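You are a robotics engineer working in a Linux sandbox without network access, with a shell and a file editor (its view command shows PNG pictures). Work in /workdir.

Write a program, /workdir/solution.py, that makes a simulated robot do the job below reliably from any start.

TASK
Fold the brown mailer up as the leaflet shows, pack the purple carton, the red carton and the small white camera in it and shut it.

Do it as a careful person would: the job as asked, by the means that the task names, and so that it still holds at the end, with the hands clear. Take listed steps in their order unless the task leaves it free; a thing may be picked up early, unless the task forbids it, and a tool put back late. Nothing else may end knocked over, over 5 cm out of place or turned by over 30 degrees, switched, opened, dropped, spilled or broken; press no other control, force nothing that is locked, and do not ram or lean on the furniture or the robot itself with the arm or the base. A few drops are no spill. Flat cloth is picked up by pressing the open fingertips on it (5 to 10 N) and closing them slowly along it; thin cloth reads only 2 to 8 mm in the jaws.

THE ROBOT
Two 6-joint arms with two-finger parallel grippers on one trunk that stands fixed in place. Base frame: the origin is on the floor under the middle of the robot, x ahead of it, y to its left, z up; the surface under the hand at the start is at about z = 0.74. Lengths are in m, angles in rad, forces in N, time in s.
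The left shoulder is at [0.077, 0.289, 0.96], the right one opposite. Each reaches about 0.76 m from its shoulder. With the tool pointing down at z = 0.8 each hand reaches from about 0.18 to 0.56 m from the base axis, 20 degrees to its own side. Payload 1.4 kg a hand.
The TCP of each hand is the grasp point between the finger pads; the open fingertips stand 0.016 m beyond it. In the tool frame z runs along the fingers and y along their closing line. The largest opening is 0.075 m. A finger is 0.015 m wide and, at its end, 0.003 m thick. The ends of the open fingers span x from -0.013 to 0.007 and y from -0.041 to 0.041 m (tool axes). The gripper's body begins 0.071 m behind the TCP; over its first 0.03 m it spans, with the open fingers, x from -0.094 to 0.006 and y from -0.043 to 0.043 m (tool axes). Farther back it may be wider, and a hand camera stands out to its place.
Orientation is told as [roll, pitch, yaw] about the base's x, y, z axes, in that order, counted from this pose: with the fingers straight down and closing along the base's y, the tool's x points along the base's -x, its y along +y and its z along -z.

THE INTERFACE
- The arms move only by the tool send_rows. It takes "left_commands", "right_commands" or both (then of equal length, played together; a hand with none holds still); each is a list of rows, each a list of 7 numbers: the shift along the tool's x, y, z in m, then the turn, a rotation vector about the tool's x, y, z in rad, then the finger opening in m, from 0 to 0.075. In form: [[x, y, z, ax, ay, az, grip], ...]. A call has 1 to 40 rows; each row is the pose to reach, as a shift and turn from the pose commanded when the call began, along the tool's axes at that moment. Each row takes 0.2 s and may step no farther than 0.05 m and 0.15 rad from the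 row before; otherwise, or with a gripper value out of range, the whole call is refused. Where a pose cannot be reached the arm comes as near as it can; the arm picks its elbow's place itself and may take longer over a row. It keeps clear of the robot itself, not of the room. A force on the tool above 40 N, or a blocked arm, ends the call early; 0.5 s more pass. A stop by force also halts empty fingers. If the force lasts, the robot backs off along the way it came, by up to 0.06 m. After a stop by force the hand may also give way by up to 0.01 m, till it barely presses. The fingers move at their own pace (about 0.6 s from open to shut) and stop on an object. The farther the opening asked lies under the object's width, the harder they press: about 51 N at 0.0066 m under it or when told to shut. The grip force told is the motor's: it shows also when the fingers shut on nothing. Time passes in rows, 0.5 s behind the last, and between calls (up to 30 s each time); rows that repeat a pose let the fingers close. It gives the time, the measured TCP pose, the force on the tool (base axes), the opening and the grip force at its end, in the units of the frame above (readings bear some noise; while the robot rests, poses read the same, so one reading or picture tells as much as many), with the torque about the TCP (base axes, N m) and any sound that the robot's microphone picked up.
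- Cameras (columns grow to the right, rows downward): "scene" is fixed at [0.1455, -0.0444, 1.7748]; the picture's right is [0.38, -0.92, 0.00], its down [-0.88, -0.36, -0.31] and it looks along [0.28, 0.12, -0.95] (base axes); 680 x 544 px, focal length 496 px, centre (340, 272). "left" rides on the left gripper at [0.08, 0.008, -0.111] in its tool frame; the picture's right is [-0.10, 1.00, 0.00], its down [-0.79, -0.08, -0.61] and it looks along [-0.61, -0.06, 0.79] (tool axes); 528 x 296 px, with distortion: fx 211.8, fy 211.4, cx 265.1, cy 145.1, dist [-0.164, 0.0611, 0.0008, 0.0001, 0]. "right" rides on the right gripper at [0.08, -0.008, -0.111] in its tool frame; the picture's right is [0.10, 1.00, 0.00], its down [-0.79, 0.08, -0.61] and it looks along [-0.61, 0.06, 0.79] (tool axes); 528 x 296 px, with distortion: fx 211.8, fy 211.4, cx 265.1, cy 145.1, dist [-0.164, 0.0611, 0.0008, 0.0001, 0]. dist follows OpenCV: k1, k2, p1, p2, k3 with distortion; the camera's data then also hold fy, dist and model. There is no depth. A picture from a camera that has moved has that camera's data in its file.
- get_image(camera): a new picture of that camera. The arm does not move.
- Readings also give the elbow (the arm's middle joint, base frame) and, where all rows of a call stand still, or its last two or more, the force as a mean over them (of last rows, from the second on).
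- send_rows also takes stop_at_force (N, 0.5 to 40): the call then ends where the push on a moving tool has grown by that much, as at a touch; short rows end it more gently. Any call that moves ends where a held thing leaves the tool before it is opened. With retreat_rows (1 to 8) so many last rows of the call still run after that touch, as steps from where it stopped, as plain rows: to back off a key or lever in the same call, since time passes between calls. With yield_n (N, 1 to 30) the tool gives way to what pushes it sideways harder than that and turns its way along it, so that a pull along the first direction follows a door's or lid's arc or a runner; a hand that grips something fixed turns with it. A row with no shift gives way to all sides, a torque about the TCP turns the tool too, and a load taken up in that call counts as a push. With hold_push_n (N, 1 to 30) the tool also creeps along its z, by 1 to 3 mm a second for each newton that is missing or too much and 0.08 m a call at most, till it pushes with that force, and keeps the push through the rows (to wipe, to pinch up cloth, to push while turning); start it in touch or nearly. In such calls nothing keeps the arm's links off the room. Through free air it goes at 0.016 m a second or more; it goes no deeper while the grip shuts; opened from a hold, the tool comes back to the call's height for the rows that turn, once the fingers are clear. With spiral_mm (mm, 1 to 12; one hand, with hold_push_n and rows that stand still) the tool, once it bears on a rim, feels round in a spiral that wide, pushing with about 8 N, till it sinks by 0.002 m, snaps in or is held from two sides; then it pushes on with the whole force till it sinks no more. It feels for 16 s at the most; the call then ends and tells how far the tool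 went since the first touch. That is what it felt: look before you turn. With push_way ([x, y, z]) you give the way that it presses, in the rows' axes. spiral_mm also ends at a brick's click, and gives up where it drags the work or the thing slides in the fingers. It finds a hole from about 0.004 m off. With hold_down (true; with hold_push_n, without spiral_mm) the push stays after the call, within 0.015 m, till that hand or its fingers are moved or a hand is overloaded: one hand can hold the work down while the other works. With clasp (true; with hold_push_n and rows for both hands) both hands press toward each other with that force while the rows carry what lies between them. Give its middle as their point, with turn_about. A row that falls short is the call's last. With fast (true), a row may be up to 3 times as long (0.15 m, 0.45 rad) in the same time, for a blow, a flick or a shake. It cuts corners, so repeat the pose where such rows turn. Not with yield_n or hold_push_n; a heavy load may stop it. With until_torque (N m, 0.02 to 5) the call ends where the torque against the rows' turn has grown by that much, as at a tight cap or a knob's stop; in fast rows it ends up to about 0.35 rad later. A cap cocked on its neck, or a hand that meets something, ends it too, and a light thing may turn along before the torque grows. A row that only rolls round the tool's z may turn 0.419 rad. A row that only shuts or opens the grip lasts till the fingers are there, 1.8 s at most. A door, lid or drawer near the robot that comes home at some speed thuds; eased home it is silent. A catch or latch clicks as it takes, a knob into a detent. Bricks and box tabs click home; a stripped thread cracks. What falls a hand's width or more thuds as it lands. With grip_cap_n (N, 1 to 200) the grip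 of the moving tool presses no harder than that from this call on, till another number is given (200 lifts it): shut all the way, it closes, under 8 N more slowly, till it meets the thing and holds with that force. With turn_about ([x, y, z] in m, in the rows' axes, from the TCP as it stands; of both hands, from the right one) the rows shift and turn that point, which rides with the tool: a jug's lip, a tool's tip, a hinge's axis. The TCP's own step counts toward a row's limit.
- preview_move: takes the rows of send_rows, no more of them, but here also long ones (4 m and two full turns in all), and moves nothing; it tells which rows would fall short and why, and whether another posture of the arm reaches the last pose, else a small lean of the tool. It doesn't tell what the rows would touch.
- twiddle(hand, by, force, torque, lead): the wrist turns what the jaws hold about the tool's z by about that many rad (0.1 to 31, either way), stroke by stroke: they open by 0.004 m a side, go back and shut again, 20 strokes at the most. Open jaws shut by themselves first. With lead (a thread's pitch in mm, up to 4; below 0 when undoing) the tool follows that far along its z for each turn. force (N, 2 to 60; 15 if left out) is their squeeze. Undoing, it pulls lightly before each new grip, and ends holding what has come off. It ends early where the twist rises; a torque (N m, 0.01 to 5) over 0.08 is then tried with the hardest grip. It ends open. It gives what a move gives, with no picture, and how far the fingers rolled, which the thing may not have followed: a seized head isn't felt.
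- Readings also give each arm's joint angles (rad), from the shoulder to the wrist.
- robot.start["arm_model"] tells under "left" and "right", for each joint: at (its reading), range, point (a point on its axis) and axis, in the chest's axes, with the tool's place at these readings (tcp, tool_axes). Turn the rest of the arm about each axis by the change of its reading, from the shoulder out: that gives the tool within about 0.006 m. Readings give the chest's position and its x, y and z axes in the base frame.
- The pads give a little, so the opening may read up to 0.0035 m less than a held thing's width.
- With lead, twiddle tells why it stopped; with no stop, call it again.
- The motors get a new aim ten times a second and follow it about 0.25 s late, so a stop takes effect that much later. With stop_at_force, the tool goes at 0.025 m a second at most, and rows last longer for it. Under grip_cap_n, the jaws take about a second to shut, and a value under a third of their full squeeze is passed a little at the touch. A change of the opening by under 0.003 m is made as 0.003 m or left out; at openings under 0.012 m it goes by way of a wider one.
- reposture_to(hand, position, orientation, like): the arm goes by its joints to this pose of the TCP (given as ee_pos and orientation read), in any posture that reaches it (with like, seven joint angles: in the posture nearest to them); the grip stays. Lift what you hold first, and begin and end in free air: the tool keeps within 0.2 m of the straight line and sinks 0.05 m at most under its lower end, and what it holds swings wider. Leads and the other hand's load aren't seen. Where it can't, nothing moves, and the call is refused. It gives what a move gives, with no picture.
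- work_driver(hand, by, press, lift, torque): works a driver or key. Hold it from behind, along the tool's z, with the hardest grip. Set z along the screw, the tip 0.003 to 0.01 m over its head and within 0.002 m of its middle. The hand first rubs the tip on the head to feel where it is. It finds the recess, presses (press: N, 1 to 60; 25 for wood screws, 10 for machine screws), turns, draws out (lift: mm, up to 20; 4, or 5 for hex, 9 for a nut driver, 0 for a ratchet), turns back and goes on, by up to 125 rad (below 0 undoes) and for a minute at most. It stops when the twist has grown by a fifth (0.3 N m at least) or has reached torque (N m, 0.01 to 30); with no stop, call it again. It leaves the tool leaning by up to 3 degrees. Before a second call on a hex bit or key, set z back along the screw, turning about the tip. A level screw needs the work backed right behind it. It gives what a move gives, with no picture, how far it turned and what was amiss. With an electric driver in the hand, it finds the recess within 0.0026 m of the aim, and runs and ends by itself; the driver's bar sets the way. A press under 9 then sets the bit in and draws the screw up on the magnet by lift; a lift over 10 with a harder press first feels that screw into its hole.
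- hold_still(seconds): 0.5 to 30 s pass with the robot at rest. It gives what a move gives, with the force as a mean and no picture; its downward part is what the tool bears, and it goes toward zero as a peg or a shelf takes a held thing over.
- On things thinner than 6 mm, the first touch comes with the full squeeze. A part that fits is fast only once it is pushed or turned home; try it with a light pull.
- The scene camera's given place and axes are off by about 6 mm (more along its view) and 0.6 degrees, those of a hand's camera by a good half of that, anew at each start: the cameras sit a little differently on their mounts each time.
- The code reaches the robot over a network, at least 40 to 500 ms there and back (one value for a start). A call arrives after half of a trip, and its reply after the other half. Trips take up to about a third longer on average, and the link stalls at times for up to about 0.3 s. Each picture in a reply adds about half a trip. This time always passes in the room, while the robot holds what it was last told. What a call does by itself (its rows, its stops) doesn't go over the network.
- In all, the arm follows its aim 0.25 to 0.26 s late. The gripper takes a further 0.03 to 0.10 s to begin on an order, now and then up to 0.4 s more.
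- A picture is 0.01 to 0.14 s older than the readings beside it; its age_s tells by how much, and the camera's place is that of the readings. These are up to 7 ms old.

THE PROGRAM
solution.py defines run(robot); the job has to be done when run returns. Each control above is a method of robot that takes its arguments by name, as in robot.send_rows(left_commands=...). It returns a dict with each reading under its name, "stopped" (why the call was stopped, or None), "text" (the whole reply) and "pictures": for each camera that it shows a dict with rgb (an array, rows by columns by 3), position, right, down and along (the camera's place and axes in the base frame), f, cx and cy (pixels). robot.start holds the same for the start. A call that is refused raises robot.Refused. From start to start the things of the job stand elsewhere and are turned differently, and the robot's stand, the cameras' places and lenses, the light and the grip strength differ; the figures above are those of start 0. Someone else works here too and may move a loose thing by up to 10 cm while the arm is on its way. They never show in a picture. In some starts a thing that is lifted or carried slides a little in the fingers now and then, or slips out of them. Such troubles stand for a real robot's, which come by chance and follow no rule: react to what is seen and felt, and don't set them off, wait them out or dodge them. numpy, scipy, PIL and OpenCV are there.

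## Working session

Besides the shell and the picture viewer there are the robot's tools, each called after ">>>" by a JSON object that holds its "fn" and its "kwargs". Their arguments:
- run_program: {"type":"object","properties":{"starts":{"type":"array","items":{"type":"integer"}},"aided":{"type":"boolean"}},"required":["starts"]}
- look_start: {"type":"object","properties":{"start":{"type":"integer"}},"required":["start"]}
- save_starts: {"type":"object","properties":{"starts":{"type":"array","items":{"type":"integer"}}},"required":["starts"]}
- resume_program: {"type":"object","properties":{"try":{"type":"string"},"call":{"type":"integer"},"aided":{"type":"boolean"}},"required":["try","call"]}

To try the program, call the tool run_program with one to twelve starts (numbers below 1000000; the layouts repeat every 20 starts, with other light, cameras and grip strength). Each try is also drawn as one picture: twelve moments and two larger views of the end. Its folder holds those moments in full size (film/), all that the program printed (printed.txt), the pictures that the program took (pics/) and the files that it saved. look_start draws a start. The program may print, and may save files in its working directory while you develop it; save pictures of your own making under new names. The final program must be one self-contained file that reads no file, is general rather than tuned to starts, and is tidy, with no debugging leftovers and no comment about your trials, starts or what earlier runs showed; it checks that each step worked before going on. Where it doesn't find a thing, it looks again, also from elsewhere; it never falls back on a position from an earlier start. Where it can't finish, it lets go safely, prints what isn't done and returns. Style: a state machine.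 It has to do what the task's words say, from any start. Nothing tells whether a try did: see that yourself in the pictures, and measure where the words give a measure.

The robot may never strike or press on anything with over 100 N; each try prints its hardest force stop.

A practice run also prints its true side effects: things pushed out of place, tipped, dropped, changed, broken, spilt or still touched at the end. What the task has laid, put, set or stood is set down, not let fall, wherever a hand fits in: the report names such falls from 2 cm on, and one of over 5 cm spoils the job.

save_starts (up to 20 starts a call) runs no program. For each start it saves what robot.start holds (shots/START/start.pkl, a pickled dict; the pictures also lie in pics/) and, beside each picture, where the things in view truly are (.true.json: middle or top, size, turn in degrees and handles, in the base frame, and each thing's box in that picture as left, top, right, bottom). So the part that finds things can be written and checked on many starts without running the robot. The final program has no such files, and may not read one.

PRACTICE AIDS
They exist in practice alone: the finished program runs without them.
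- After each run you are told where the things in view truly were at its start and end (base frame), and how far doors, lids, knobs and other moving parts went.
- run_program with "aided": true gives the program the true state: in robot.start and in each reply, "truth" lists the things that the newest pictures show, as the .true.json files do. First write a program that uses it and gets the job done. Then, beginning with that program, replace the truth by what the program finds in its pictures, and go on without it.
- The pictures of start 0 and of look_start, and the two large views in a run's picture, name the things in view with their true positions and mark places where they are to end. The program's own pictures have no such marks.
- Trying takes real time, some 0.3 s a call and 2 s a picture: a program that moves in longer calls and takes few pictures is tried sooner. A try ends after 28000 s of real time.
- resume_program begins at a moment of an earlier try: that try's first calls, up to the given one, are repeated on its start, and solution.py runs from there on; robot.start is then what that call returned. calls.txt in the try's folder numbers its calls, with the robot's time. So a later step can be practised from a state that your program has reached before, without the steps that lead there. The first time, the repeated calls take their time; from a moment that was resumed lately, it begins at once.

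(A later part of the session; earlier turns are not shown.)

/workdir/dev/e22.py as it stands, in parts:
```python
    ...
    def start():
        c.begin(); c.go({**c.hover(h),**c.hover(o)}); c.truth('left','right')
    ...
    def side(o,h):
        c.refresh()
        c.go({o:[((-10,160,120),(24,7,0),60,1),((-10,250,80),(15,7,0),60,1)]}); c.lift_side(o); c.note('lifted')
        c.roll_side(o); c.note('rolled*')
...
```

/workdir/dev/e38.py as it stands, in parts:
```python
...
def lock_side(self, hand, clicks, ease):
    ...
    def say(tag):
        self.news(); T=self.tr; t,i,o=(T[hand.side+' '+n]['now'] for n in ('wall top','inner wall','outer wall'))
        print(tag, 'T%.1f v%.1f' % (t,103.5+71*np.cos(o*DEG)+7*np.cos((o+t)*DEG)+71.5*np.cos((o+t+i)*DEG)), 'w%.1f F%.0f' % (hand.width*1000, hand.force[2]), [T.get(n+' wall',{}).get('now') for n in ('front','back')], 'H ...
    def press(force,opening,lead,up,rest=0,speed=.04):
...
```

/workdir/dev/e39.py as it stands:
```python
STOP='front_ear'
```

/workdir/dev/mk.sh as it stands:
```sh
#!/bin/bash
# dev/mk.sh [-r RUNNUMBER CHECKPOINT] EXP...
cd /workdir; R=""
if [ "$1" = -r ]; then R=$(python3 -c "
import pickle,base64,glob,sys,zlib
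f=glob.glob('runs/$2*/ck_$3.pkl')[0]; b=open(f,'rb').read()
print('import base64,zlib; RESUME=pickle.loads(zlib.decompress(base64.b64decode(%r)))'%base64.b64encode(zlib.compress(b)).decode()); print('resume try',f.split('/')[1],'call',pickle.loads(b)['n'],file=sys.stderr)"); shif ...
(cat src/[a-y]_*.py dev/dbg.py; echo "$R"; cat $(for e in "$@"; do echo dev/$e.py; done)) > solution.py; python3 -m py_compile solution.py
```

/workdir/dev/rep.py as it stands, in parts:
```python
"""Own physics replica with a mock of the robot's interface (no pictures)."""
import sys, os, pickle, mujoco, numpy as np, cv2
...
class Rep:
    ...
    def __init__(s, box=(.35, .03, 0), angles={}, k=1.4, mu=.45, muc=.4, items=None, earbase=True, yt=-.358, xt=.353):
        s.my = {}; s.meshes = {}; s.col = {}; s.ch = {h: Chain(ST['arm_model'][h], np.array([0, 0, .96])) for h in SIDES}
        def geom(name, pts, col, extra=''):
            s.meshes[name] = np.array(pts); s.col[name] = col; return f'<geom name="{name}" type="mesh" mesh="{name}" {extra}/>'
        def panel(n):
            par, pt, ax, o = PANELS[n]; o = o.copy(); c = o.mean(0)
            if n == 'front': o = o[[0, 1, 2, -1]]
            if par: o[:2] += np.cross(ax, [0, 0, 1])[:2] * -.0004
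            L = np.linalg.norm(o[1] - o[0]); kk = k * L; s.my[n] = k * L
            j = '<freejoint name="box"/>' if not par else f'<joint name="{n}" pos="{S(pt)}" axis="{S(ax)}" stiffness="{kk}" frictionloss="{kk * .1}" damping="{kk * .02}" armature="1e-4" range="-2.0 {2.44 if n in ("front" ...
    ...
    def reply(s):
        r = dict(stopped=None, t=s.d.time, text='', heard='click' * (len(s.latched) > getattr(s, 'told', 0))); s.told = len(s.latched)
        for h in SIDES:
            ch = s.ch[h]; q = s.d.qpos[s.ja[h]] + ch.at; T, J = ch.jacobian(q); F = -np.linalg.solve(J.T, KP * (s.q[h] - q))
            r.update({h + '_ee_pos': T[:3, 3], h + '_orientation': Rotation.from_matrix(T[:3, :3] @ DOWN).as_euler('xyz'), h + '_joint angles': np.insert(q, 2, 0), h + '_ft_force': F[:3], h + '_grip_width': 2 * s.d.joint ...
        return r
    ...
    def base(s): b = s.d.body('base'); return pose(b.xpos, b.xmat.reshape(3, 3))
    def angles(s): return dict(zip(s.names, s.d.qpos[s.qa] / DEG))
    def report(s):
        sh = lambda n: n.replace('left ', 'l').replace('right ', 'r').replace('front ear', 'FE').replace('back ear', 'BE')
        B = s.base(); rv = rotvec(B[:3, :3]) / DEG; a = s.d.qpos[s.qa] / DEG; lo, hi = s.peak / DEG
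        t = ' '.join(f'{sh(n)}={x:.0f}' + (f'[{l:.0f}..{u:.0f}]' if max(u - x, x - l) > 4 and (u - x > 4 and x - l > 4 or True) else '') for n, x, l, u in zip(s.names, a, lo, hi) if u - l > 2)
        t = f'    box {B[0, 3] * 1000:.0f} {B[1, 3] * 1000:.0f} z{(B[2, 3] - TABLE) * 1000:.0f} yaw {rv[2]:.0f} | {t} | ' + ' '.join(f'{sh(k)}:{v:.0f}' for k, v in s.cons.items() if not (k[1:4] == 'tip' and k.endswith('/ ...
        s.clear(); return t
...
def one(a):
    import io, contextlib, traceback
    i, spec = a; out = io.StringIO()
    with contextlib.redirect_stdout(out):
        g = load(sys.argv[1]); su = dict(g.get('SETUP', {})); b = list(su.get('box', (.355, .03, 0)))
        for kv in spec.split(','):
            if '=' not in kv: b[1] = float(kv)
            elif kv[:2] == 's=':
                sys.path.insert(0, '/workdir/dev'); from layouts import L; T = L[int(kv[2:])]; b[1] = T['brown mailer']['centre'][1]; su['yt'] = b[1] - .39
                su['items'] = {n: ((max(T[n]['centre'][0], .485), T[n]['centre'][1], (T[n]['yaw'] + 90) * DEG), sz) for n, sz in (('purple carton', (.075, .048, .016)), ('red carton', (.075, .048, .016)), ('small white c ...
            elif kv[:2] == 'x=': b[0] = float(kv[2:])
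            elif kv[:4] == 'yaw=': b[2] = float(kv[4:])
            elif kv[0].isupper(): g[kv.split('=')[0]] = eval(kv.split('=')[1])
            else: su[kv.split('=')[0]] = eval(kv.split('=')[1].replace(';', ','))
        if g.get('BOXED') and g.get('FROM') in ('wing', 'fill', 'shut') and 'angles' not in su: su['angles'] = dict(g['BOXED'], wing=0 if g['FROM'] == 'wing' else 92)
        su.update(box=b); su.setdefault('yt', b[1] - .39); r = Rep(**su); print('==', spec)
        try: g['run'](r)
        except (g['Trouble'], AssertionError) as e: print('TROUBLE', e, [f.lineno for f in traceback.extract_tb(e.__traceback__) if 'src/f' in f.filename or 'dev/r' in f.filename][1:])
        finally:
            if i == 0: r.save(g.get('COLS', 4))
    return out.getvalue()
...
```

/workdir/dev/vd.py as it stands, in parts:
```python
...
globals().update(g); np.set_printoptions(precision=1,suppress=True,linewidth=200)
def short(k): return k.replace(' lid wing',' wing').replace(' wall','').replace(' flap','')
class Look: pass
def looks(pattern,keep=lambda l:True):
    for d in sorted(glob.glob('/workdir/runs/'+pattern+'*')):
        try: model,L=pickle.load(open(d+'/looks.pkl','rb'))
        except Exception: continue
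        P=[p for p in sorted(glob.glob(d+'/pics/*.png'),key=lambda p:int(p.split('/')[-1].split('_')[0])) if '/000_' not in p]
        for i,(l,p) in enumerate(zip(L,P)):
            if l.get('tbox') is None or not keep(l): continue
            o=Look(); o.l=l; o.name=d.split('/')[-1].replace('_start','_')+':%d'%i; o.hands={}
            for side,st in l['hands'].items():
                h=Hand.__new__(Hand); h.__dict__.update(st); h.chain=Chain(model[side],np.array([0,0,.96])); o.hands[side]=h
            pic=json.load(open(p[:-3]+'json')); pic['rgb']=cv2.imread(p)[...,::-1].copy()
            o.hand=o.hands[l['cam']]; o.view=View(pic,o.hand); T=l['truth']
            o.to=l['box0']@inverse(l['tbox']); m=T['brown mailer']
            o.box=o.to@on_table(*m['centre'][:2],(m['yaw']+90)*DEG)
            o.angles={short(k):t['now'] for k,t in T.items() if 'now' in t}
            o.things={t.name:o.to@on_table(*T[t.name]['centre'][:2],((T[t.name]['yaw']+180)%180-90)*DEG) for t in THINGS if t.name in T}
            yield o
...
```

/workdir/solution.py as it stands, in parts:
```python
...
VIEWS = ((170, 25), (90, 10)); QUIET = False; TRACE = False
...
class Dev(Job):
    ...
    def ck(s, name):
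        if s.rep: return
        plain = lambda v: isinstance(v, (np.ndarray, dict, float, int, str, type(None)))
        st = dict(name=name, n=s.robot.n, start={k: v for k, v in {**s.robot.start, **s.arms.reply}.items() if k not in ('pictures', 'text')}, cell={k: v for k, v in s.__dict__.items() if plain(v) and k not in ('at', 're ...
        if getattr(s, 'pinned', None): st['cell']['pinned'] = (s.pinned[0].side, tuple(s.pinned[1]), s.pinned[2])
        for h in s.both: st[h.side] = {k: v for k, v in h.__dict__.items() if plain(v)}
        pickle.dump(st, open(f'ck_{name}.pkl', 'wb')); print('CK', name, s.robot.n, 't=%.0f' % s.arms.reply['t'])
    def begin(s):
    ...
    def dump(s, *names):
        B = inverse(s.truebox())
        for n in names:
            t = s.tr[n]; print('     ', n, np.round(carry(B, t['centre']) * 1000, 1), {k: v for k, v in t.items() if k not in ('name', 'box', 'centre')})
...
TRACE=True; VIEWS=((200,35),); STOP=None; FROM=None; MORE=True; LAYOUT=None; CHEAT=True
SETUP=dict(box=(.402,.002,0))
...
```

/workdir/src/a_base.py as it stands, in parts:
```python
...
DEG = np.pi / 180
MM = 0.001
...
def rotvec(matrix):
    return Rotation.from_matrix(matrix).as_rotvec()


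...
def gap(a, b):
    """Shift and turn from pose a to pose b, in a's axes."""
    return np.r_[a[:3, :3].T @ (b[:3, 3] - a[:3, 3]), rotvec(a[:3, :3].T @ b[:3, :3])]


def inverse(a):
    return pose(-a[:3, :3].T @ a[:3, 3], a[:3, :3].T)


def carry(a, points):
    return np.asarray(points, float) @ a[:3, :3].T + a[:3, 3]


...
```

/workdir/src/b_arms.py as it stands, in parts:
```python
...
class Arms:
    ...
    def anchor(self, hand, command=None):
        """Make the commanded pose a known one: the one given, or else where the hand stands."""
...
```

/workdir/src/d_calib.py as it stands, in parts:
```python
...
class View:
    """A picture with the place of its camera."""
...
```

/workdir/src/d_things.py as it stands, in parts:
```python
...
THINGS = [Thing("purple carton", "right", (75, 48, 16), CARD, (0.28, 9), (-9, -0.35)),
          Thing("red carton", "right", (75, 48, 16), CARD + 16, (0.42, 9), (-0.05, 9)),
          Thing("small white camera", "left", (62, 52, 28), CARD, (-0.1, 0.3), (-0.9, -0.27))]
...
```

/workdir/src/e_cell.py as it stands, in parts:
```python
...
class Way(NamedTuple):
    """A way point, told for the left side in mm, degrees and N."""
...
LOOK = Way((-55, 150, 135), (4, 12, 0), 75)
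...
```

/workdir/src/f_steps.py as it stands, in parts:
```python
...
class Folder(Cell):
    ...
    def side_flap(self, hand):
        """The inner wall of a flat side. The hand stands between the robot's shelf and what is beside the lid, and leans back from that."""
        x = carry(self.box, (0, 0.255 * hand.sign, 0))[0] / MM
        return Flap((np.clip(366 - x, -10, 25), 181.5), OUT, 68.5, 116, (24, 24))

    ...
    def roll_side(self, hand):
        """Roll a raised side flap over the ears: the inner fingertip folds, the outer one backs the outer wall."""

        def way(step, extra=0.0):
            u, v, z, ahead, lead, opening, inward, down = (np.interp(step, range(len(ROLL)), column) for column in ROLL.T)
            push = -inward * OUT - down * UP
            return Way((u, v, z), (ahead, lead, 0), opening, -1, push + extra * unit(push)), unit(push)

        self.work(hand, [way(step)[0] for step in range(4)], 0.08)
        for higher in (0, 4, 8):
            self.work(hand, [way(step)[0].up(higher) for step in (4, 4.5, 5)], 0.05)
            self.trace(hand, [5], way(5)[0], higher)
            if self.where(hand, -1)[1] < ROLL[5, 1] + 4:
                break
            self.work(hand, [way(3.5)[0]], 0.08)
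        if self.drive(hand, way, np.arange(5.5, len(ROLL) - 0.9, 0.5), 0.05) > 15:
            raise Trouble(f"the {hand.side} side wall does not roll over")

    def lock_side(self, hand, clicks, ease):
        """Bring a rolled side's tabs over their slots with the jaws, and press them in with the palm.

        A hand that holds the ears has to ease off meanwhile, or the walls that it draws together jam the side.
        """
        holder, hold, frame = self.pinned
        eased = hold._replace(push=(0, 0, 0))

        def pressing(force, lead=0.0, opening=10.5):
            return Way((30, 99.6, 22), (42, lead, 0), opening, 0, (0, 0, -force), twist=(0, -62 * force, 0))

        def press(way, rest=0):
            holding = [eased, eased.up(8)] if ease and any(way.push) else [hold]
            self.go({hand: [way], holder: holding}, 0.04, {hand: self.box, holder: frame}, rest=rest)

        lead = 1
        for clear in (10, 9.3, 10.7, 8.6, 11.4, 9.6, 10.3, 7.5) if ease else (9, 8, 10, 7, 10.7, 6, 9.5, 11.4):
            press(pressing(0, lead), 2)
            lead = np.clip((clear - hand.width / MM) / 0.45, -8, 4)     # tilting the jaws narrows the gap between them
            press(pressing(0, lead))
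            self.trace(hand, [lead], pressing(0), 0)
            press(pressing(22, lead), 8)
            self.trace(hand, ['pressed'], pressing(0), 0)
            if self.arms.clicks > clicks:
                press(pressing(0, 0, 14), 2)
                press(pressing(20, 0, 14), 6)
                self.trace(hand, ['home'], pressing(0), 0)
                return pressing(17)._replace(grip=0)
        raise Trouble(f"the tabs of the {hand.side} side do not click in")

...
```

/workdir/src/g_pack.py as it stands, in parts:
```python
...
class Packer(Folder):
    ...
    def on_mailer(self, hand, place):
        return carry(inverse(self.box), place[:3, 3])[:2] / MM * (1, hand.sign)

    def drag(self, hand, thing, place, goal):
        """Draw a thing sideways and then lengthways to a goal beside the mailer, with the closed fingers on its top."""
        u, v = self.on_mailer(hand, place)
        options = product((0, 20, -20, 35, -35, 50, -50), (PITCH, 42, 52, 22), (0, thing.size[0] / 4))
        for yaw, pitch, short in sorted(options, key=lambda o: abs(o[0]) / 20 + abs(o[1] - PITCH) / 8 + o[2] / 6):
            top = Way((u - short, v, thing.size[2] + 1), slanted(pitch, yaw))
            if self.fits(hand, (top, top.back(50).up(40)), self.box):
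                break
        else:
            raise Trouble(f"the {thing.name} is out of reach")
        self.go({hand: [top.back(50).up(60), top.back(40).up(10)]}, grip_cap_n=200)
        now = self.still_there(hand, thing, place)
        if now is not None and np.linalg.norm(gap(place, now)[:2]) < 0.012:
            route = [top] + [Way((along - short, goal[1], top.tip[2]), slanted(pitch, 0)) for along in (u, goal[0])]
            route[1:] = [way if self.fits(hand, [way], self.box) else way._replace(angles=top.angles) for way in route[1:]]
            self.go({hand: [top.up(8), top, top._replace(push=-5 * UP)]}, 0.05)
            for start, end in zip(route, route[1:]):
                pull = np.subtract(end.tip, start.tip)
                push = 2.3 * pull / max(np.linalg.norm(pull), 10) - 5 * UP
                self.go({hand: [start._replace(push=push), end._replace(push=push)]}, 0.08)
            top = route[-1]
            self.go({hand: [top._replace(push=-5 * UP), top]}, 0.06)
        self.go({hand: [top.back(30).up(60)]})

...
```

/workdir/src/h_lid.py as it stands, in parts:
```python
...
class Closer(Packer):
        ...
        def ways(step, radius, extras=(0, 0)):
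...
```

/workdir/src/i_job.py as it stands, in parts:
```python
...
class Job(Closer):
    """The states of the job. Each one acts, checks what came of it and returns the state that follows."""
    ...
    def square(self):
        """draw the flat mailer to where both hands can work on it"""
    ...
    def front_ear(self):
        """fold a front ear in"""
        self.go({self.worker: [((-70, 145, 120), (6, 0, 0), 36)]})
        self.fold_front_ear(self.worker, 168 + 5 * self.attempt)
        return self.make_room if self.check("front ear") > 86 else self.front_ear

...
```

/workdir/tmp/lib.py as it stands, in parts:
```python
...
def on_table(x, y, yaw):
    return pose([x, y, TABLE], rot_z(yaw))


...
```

```bash
cd /workdir && cat > dev/dbg.py <<'P'


# ---------------------------------------------------------------- development only
import builtins, pickle, sys
np.set_printoptions(precision=4, suppress=True, linewidth=200)
_LOG = open('out.txt', 'w')
def print(*a): builtins.print(*a, file=_LOG, flush=True)
RESUME = None; STOP = None; FROM = None; VIEWS = ((200, 35),); SETUP = dict(box=(.402, .002, 0)); QUIET = False; TRACE = True; LAYOUT = None; HOOK = None
class Counted:
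    def __init__(s, robot): s._r = robot; s.n = 0; s.start = robot.start; s.Refused = robot.Refused
    def __getattr__(s, k):
        f = getattr(s._r, k)
        def call(**a):
            s.n += 1; r = f(**a)
            if r.get('stopped') or any('out of reach' in k for k in r): print('   ** STOP', s.n, str(r.get('stopped') or [r[k] for k in r if 'out of reach' in k])[:110])
            if r.get('heard'): print('   heard', r['heard'])
            return r
        return call
def I(v): return '[' + ' '.join('%.0f' % x for x in v) + ']'
def short(n): return n.replace('brown mailer ', '').replace('left ', 'l').replace('right ', 'r').replace('front ear', 'FE').replace('back ear', 'BE').replace('wall top', 'T').replace(' wall', '').replace('lid wing', 'W').replace(' ', '')
class Dev(Job):
    looks = []; state = ''
    def __init__(s, robot):
        s.rep = type(robot).__name__ == 'Rep'; s.tr = {}; s.tbox = None; s.at = None; s.old = {}; s.tag = ('sight', ()); s.moves = []
        if not s.rep: robot = Counted(robot)
        if RESUME and not s.rep: robot.start = dict(robot.start, **RESUME['start']); robot.n = RESUME['n']
        super().__init__(robot); s.robot = robot
        if not s.rep: s.arms.look = lambda cam: s.shoot(s.arms.hands[cam], *s.tag)
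        if RESUME and not s.rep:
            H = s.arms.hands; s.at = RESUME['name']; s.__dict__.update(RESUME['cell']); w = RESUME['who']
            for h in s.both: h.__dict__.update(RESUME[h.side])
            s.worker, s.first, s.second = (H.get(w[k]) for k in ('worker', 'first', 'second')); s.waiting = THINGS[3 - w['waiting']:]; s.arms.clicks = w['clicks']
            s.pinned = w['pinned'] and Pin(H[w['pinned'][0]], Way(*w['pinned'][1]), w['pinned'][2]); s.held = w['held'] and Way(*w['held']); s.failed = w['failed'] and getattr(s, w['failed'])
    def ck(s, name):
        plain = lambda v: isinstance(v, (np.ndarray, dict, float, int, str, type(None)))
        who = dict({k: getattr(s, k) and getattr(s, k).side for k in ('worker', 'first', 'second')}, waiting=len(s.waiting), clicks=s.arms.clicks, held=s.held and tuple(s.held),
                   failed=s.failed and s.failed.__name__, pinned=s.pinned and (s.pinned.hand.side, tuple(s.pinned.way), s.pinned.frame))
        st = dict(name=name, n=s.robot.n, who=who, start={k: v for k, v in {**s.robot.start, **s.arms.reply}.items() if k not in ('pictures', 'text')}, cell={k: v for k, v in s.__dict__.items() if plain(v) and k not in ('at', 'rep')})
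        for h in s.both: st[h.side] = {k: v for k, v in h.__dict__.items() if plain(v)}
        pickle.dump(st, open(f'ck_{name}.pkl', 'wb')); print('CK', name, s.robot.n, 't=%.0f' % s.arms.reply['t'])
    def truebox(s): m = s.tr['brown mailer']; return on_table(*m['centre'][:2], (m['yaw'] + 90) * DEG)
    def seen(s): return s.box0 @ inverse(s.tbox) @ s.truebox()
    def news(s):
        if s.rep: return s.robot.report()
        for t in s.arms.reply.get('truth') or []: s.tr[t['name'].replace('brown mailer ', '')] = t
        now = {short(k): '%.0f' % t['now'] for k, t in s.tr.items() if 'now' in t}; m = s.tr.get('brown mailer'); out = []
        for k, v in now.items():
            if abs(float(v) - float(s.old.get(k, 0))) >= 2: out.append(f'{k}={v}'); s.old[k] = v
        for k, t in s.tr.items():
            if 'now' not in t and 'centre' in t and 'yaw' in t:
                p = np.r_[np.array(t['centre']) * 1000, t['yaw'], t.get('tilt') or 0]; d = p - s.old.setdefault('@' + k, p)
                if np.abs(d).max() >= 3:
                    s.old['@' + k] = p; out.append(('box' if t is m else k.split()[-2][:3] + k.split()[-1][:3] if ' ' in k else k) + '+' + I(d))
        return ' '.join(out)
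    def tab(s, h):
        T = s.tr
        if s.rep or h.side + ' wall top' not in T: return ''
        t, i, o = (T[h.side + ' ' + n]['now'] for n in ('wall top', 'inner wall', 'outer wall')); return 'T%.1f v%.1f' % (t, 103.5 + 71 * np.cos(o * DEG) + 7 * np.cos((o + t) * DEG) + 71.5 * np.cos((o + t + i) * DEG))
    def go(s, ways, speed=0.2, frame=None, **opts):
        f = sys._getframe(1)
        while f.f_code.co_name in ('work', 'go', 'press', 'hold'): f = f.f_back
        try: return Job.go(s, ways, speed, frame, **opts)
        finally:
            who = f.f_code.co_name; news = s.news(); h = next(iter(ways)); w = Way(*ways[h][-1]); fr = frame[h] if isinstance(frame, dict) else s.box if frame is None else frame
            if who not in ('see', 'find', 'locate', 'survey') or news:
                err = carry(inverse(fr) @ h.pose, [0, h.sign * w.finger * h.width / 2, .016]) / MM * [1, h.sign, 1] - w.tip
                print('   ', who, getattr(s.robot, 'n', 0), h.side[0] + I(w.tip), 'e' + I(err), 'w%.1f F%.0f' % (h.width / MM, h.force[2]), s.tab(h) if who == 'lock_side' else '', news)
    def shoot(s, hand, tag, names=()):
        r = s.robot.get_image(camera=hand.side); T = {t['name'].replace('brown mailer ', ''): t for t in r.get('truth') or []}; s.tr.update(T)
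        plain = lambda h: {k: (v.copy() if isinstance(v, np.ndarray) else v) for k, v in h.__dict__.items() if k != 'chain'}
        s.looks.append(dict(n=s.robot.n, cam=hand.side, tag=tag, state=s.state, names=names, hands={h.side: plain(h) for h in s.both}, truth=dict(s.tr), seen=list(T), box=s.box, angles=dict(s.angles), box0=getattr(s, 'box0', None), tbox=s.tbox))
        pickle.dump((s.robot.start['arm_model'], s.looks), open('looks.pkl', 'wb'))
        return View(r['pictures'][hand.side], hand)
    def tangle(s, n):
        if s.rep: return 90 if s.state == 'clamp' else s.robot.angles()[n]
        for k, t in s.tr.items():
            if k.replace(' lid wing', ' wing').replace(' wall', '').replace(' flap', '').replace(' strip', '') == n: return t['now']
        return 0
    def see(s, hand, *names, also=()):
        if s.rep:
            s.go({hand: [LOOK, *also, LOOK]}); B = s.robot.base(); s.box = on_table(B[0, 3], B[1, 3], rotvec(B[:3, :3])[2])
            for n in names: s.angles[n] = s.tangle(n)
            return 0
        s.tag = ('see', names); n = len(s.looks)
        try: moved = Job.see(s, hand, *names, also=also)
        finally: s.tag = ('sight', ())
        more = '+%d' % (len(s.looks) - n - 1 - len(also)) * (len(s.looks) - n > 1 + len(also))
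        if s.tbox is not None: print('  see' + more, ' '.join('%s:%.0f/%.0f' % (short(n), s.angles[n], s.tangle(n)) for n in names), 'm%.0f' % moved, I(gap(s.seen(), s.box)[[0, 1, 5]] * [1000, 1000, 57.3]), '#', s.news())
        else: print('  see' + more, ' '.join('%s:%.0f' % (short(n), s.angles[n]) for n in names), 'm%.0f' % moved)
        return moved
    def glance(s, hand, thing, near=None):
        if s.rep: b = s.robot.d.body(thing.name); return on_table(*b.xpos[:2], rotvec(b.xmat.reshape(3, 3))[2]), 1
        s.tag = ('find', (thing.name,)); p, q = Job.glance(s, hand, thing, near); s.tag = ('sight', ()); t = s.tr.get(thing.name); e = ''
        if t and p is not None and s.tbox is not None: e = 'e' + I(gap(s.box0 @ inverse(s.tbox) @ on_table(*t['centre'][:2], ((t['yaw'] + 180) % 180 - 90) * DEG), p)[[0, 1, 5]] * [1000, 1000, 57.3])
        print('  glance', thing.name[:3], 'q%d' % (100 * q), p is not None and I(s.on_mailer(hand, p)), e); return p, q
    def step(s, state):
        name = s.state = state.__name__; tag = f'{name}_{s.worker.side[0]}{len(s.waiting) if name in ("pick", "place", "count_in") or name == "recover" and len(s.waiting) < 3 else ""}{"-%d" % s.attempt if s.attempt else ""}'
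        if s.rep:
            print('--', tag, s.robot.report())
            if name == 'locate': s.box = s.bench = s.robot.base(); s.lane = s.box[1, 3]; return s.hold_flat
            if name == 'make_room': return s.back_ear
        else: s.ck(tag)
        if STOP and tag.startswith(STOP): raise StopIteration
        if name == 'hold_flat' and 'brown mailer' in s.tr and not s.rep: s.tbox = s.truebox(); s.box0 = s.box; print('  belief', I(gap(s.tbox, s.box)[[0, 1, 5]] * [1000, 1000, 57.3]), 'bench', I([*s.bench[:2, 3] / MM, rotvec(s.bench[:3, :3])[2] / DEG]))
        if HOOK: state = HOOK(s, tag, state) or state
        return Job.step(s, state)
P
cat > dev/go.py <<'P'
def run(robot):
    c = Dev(robot); state = c.locate
    if c.at:
        state = getattr(c, c.state)
        for h in c.both:
            if not h.push.any(): c.arms.anchor(h, h.command)
    if FROM:
        c.box = c.robot.base(); c.lane = c.box[1, 3]; c.first, c.second = c.both; c.angles = {n: a for n, a in c.robot.angles().items() if a}; c.go({h: [LOOK] for h in c.both}); state = getattr(c, FROM)
    try: c.run(state); builtins.print('END', c.state)
    except StopIteration: pass
    except Exception: import traceback; print('TROUBLE', traceback.format_exc()); builtins.print('BUG', traceback.format_exc()[-250:])
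P
cat > dev/v.sh <<'P'
#!/bin/bash
# vision summary of a run: dev/v.sh RUN [FROM] [TO]
cd /workdir; for d in runs/$1*; do echo "== $d"; sed -n "/^CK ${2:-locate}/,/^CK ${3:-zzz}/p" $d/out.txt | grep -E '^CK|^  see|glance|TROUBLE|^While|^It has|^The |\*\*|belief' | sed -E 's/^CK ([-a-z_0-9]*) ([0-9]*) t=.*/\1@\2/; s/ +/ /g; s/ #.*//; s/ see //; s/glance //; s/; the commanded.*//' | cut -c1-130 | paste -sd' '; done
P
cat > dev/s.sh <<'P'
#!/bin/bash
# only the irregular events of runs: dev/s.sh RUN...
cd /workdir; for r in "$@"; do for d in runs/$r*; do echo "== ${d#runs/}: $(grep -E '^CK .*-[0-9]|^CK recover|TROUBLE|^While|^It has|^The |\*\*|heard.*thud|^  see\+' $d/out.txt | grep -v '^CK square.*-[12] ' | sed -E 's/^CK ([-a-z_0-9]*) ([0-9]*) t=.*/\1@\2/; s/ +/ /g; s/ #.*//; s/; the commanded.*//; s/While trying to/!/; s/The mailer is folded.*/DONE/; s/\*\* STOP/*/' | cut -c1-120 | paste -sd'|') t=$(grep '^CK' $d/out.txt | tail -1 | sed 's/.*t=//')"; done; done
P
cat > dev/l.sh <<'P'
#!/bin/bash
# dev/l.sh RUN FROM TO [regex] : log between two checkpoints
cd /workdir; sed -n "/^CK $2/,/^CK ${3:-zzz}/p" runs/$1*/out.txt | grep -E "^CK|^While|\*\*|heard|${4:-.}" | sed -E 's/ +/ /g; s/^ //; s/; the commanded.*//' | awk '{ if ($1==p && $1!="CK") { $1="" } else p=$1; print }' | cut -c1-150 | paste -sd'|' | sed 's/|CK /\n/g; s/ |/|/g; s/| /|/g'
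P
chmod +x dev/*.sh; dev/mk.sh go; sed -n '/__main__\|sys.argv/,$p' dev/rep.py | head -40; ls runs | tail -5
```

```text
        g = load(sys.argv[1]); su = dict(g.get('SETUP', {})); b = list(su.get('box', (.355, .03, 0)))
        for kv in spec.split(','):
            if '=' not in kv: b[1] = float(kv)
            elif kv[:2] == 's=':
                sys.path.insert(0, '/workdir/dev'); from layouts import L; T = L[int(kv[2:])]; b[1] = T['brown mailer']['centre'][1]; su['yt'] = b[1] - .39
                su['items'] = {n: ((max(T[n]['centre'][0], .485), T[n]['centre'][1], (T[n]['yaw'] + 90) * DEG), sz) for n, sz in (('purple carton', (.075, .048, .016)), ('red carton', (.075, .048, .016)), ('small white camera', (.062, .052, .028)))}
            elif kv[:2] == 'x=': b[0] = float(kv[2:])
            elif kv[:4] == 'yaw=': b[2] = float(kv[4:])
            elif kv[0].isupper(): g[kv.split('=')[0]] = eval(kv.split('=')[1])
            else: su[kv.split('=')[0]] = eval(kv.split('=')[1].replace(';', ','))
        if g.get('BOXED') and g.get('FROM') in ('wing', 'fill', 'shut') and 'angles' not in su: su['angles'] = dict(g['BOXED'], wing=0 if g['FROM'] == 'wing' else 92)
        su.update(box=b); su.setdefault('yt', b[1] - .39); r = Rep(**su); print('==', spec)
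        try: g['run'](r)
        except (g['Trouble'], AssertionError) as e: print('TROUBLE', e, [f.lineno for f in traceback.extract_tb(e.__traceback__) if 'src/f' in f.filename or 'dev/r' in f.filename][1:])
        finally:
            if i == 0: r.save(g.get('COLS', 4))
if __name__ == '__main__':
    with multiprocessing.Pool(2) as p:
        for o in p.imap(one, list(enumerate(sys.argv[2:] or ['0.04']))): print(o, end='')
085_start6
086_start6
087_start6
088_start6
089_start6
```

>>> {"fn": "run_program", "kwargs": {"starts": [20], "aided": true}}

```text
start 20: the program ran to its end; ended at 1138 s after 546 calls; force stops 2, the hardest at 40 N; side effects: none; picture: runs/090_start20/film.png
truly, at the start (base frame, m): brown mailer middle [0.294, 0.017, 0.741], turned -92.0 degrees; purple carton middle [0.467, -0.181, 0.748], turned -108.0 degrees; brown mailer inside top [0.298, 0.017, 0.743], turned -92.0 degrees; red carton middle [0.598, -0.184, 0.748], turned -71.0 degrees; small white camera middle [0.474, 0.261, 0.754], turned -71.0 degrees; brown mailer right outer wall middle [0.29, -0.122, 0.741], turned to 0.0 degrees (shut 90.0, open 0.0); brown mailer right wall top middle [0.289, -0.16, 0.741], turned to 0.0 degrees (shut 90.0, open 0.0); brown mailer left outer wall middle [0.299, 0.156, 0.741], turned to 0.0 degrees (shut 90.0, open 0.0); brown mailer right inner wall middle [0.287, -0.199, 0.741], turned to 0.0 degrees (shut 90.0, open 0.0); brown mailer left back ear middle [0.394, 0.142, 0.741], turned to 0.0 degrees (shut 90.0, open 0.0); brown mailer right back ear middle [0.386, -0.113, 0.741], turned to 0.0 degrees (shut 90.0, open 0.0); brown mailer left wall top middle [0.3, 0.195, 0.741], turned to 0.0 degrees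 (shut 90.0, open 0.0); brown mailer right front ear middle [0.195, -0.107, 0.741], turned to -0.0 degrees (shut 90.0, open 0.0); brown mailer back wall middle [0.391, 0.014, 0.741], turned to -0.0 degrees (shut 90.0, open 0.0); brown mailer left front ear middle [0.203, 0.148, 0.741], turned to -0.0 degrees (shut 90.0, open 0.0); brown mailer left inner wall middle [0.301, 0.233, 0.741], turned to 0.0 degrees (shut 90.0, open 0.0)
truly, at the end (base frame, m): brown mailer middle [0.393, 0.022, 0.742], turned -93.0 degrees; purple carton middle [0.498, -0.2, 0.748], turned -98.0 degrees; brown mailer inside top [0.397, 0.022, 0.743], turned -93.0 degrees; red carton middle [0.598, -0.184, 0.748], turned -71.0 degrees; small white camera middle [0.495, 0.262, 0.754], turned -79.0 degrees; brown mailer right front ear middle [0.347, -0.077, 0.781], turned to 88.3 degrees (shut 90.0, open 0.0); brown mailer left front ear middle [0.352, 0.141, 0.779], turned to 53.4 degrees (shut 90.0, open 0.0); brown mailer front wall middle [0.325, 0.025, 0.776], turned to 78.2 degrees (shut 90.0, open 0.0); brown mailer right outer wall middle [0.387, -0.117, 0.741], turned to -0.0 degrees (shut 90.0, open 0.0); brown mailer right back ear middle [0.456, -0.082, 0.785], turned to 88.6 degrees (shut 90.0, open 0.0); brown mailer right wall top middle [0.385, -0.156, 0.742], turned to 0.2 degrees (shut 90.0, open 0.0); brown mailer left outer wall middle [0.4, 0.161, 0.742], turned to 0.5 degrees (shut 90.0, open 0.0); brown mailer left back ear middle [0.466, 0.121, 0.785], turned to 85.8 degrees (shut 90.0, open 0.0); brown mailer right inner wall middle [0.383, -0.193, 0.751], turned to 15.0 degrees (shut 90.0, open 0.0); brown mailer left wall top middle [0.402, 0.2, 0.742], turned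 to 0.1 degrees (shut 90.0, open 0.0); brown mailer left inner wall middle [0.404, 0.236, 0.753], turned to 17.0 degrees (shut 90.0, open 0.0)
truly, parts that move: brown mailer right outer wall turns from 90 (shut) to 0 (open) degrees: 0 at the start, 0 to 2 on the way, -0 at the end; brown mailer right wall top turns from 90 (shut) to 0 (open) degrees: 0 at the start, -0.5 to 0.3 on the way, 0.2 at the end; brown mailer left outer wall turns from 90 (shut) to 0 (open) degrees: 0 at the start, -1 to 3.7 on the way, 0.5 at the end; brown mailer right inner wall turns from 90 (shut) to 0 (open) degrees: 0 at the start, 0 to 37.8 on the way, 15 at the end; brown mailer left back ear turns from 90 (shut) to 0 (open) degrees: 0 at the start, 0 to 172 on the way, 85.8 at the end; brown mailer right back ear turns from 90 (shut) to 0 (open) degrees: 0 at the start, 0 to 172 on the way, 88.6 at the end; brown mailer left wall top turns from 90 (shut) to 0 (open) degrees: 0 at the start, -1.2 to 11.7 on the way, 0.1 at the end; brown mailer right front ear turns from 90 (shut) to 0 (open) degrees: -0 at the start, -3.4 to 165.2 on the way, 88.3 at the end
END side_lock
```

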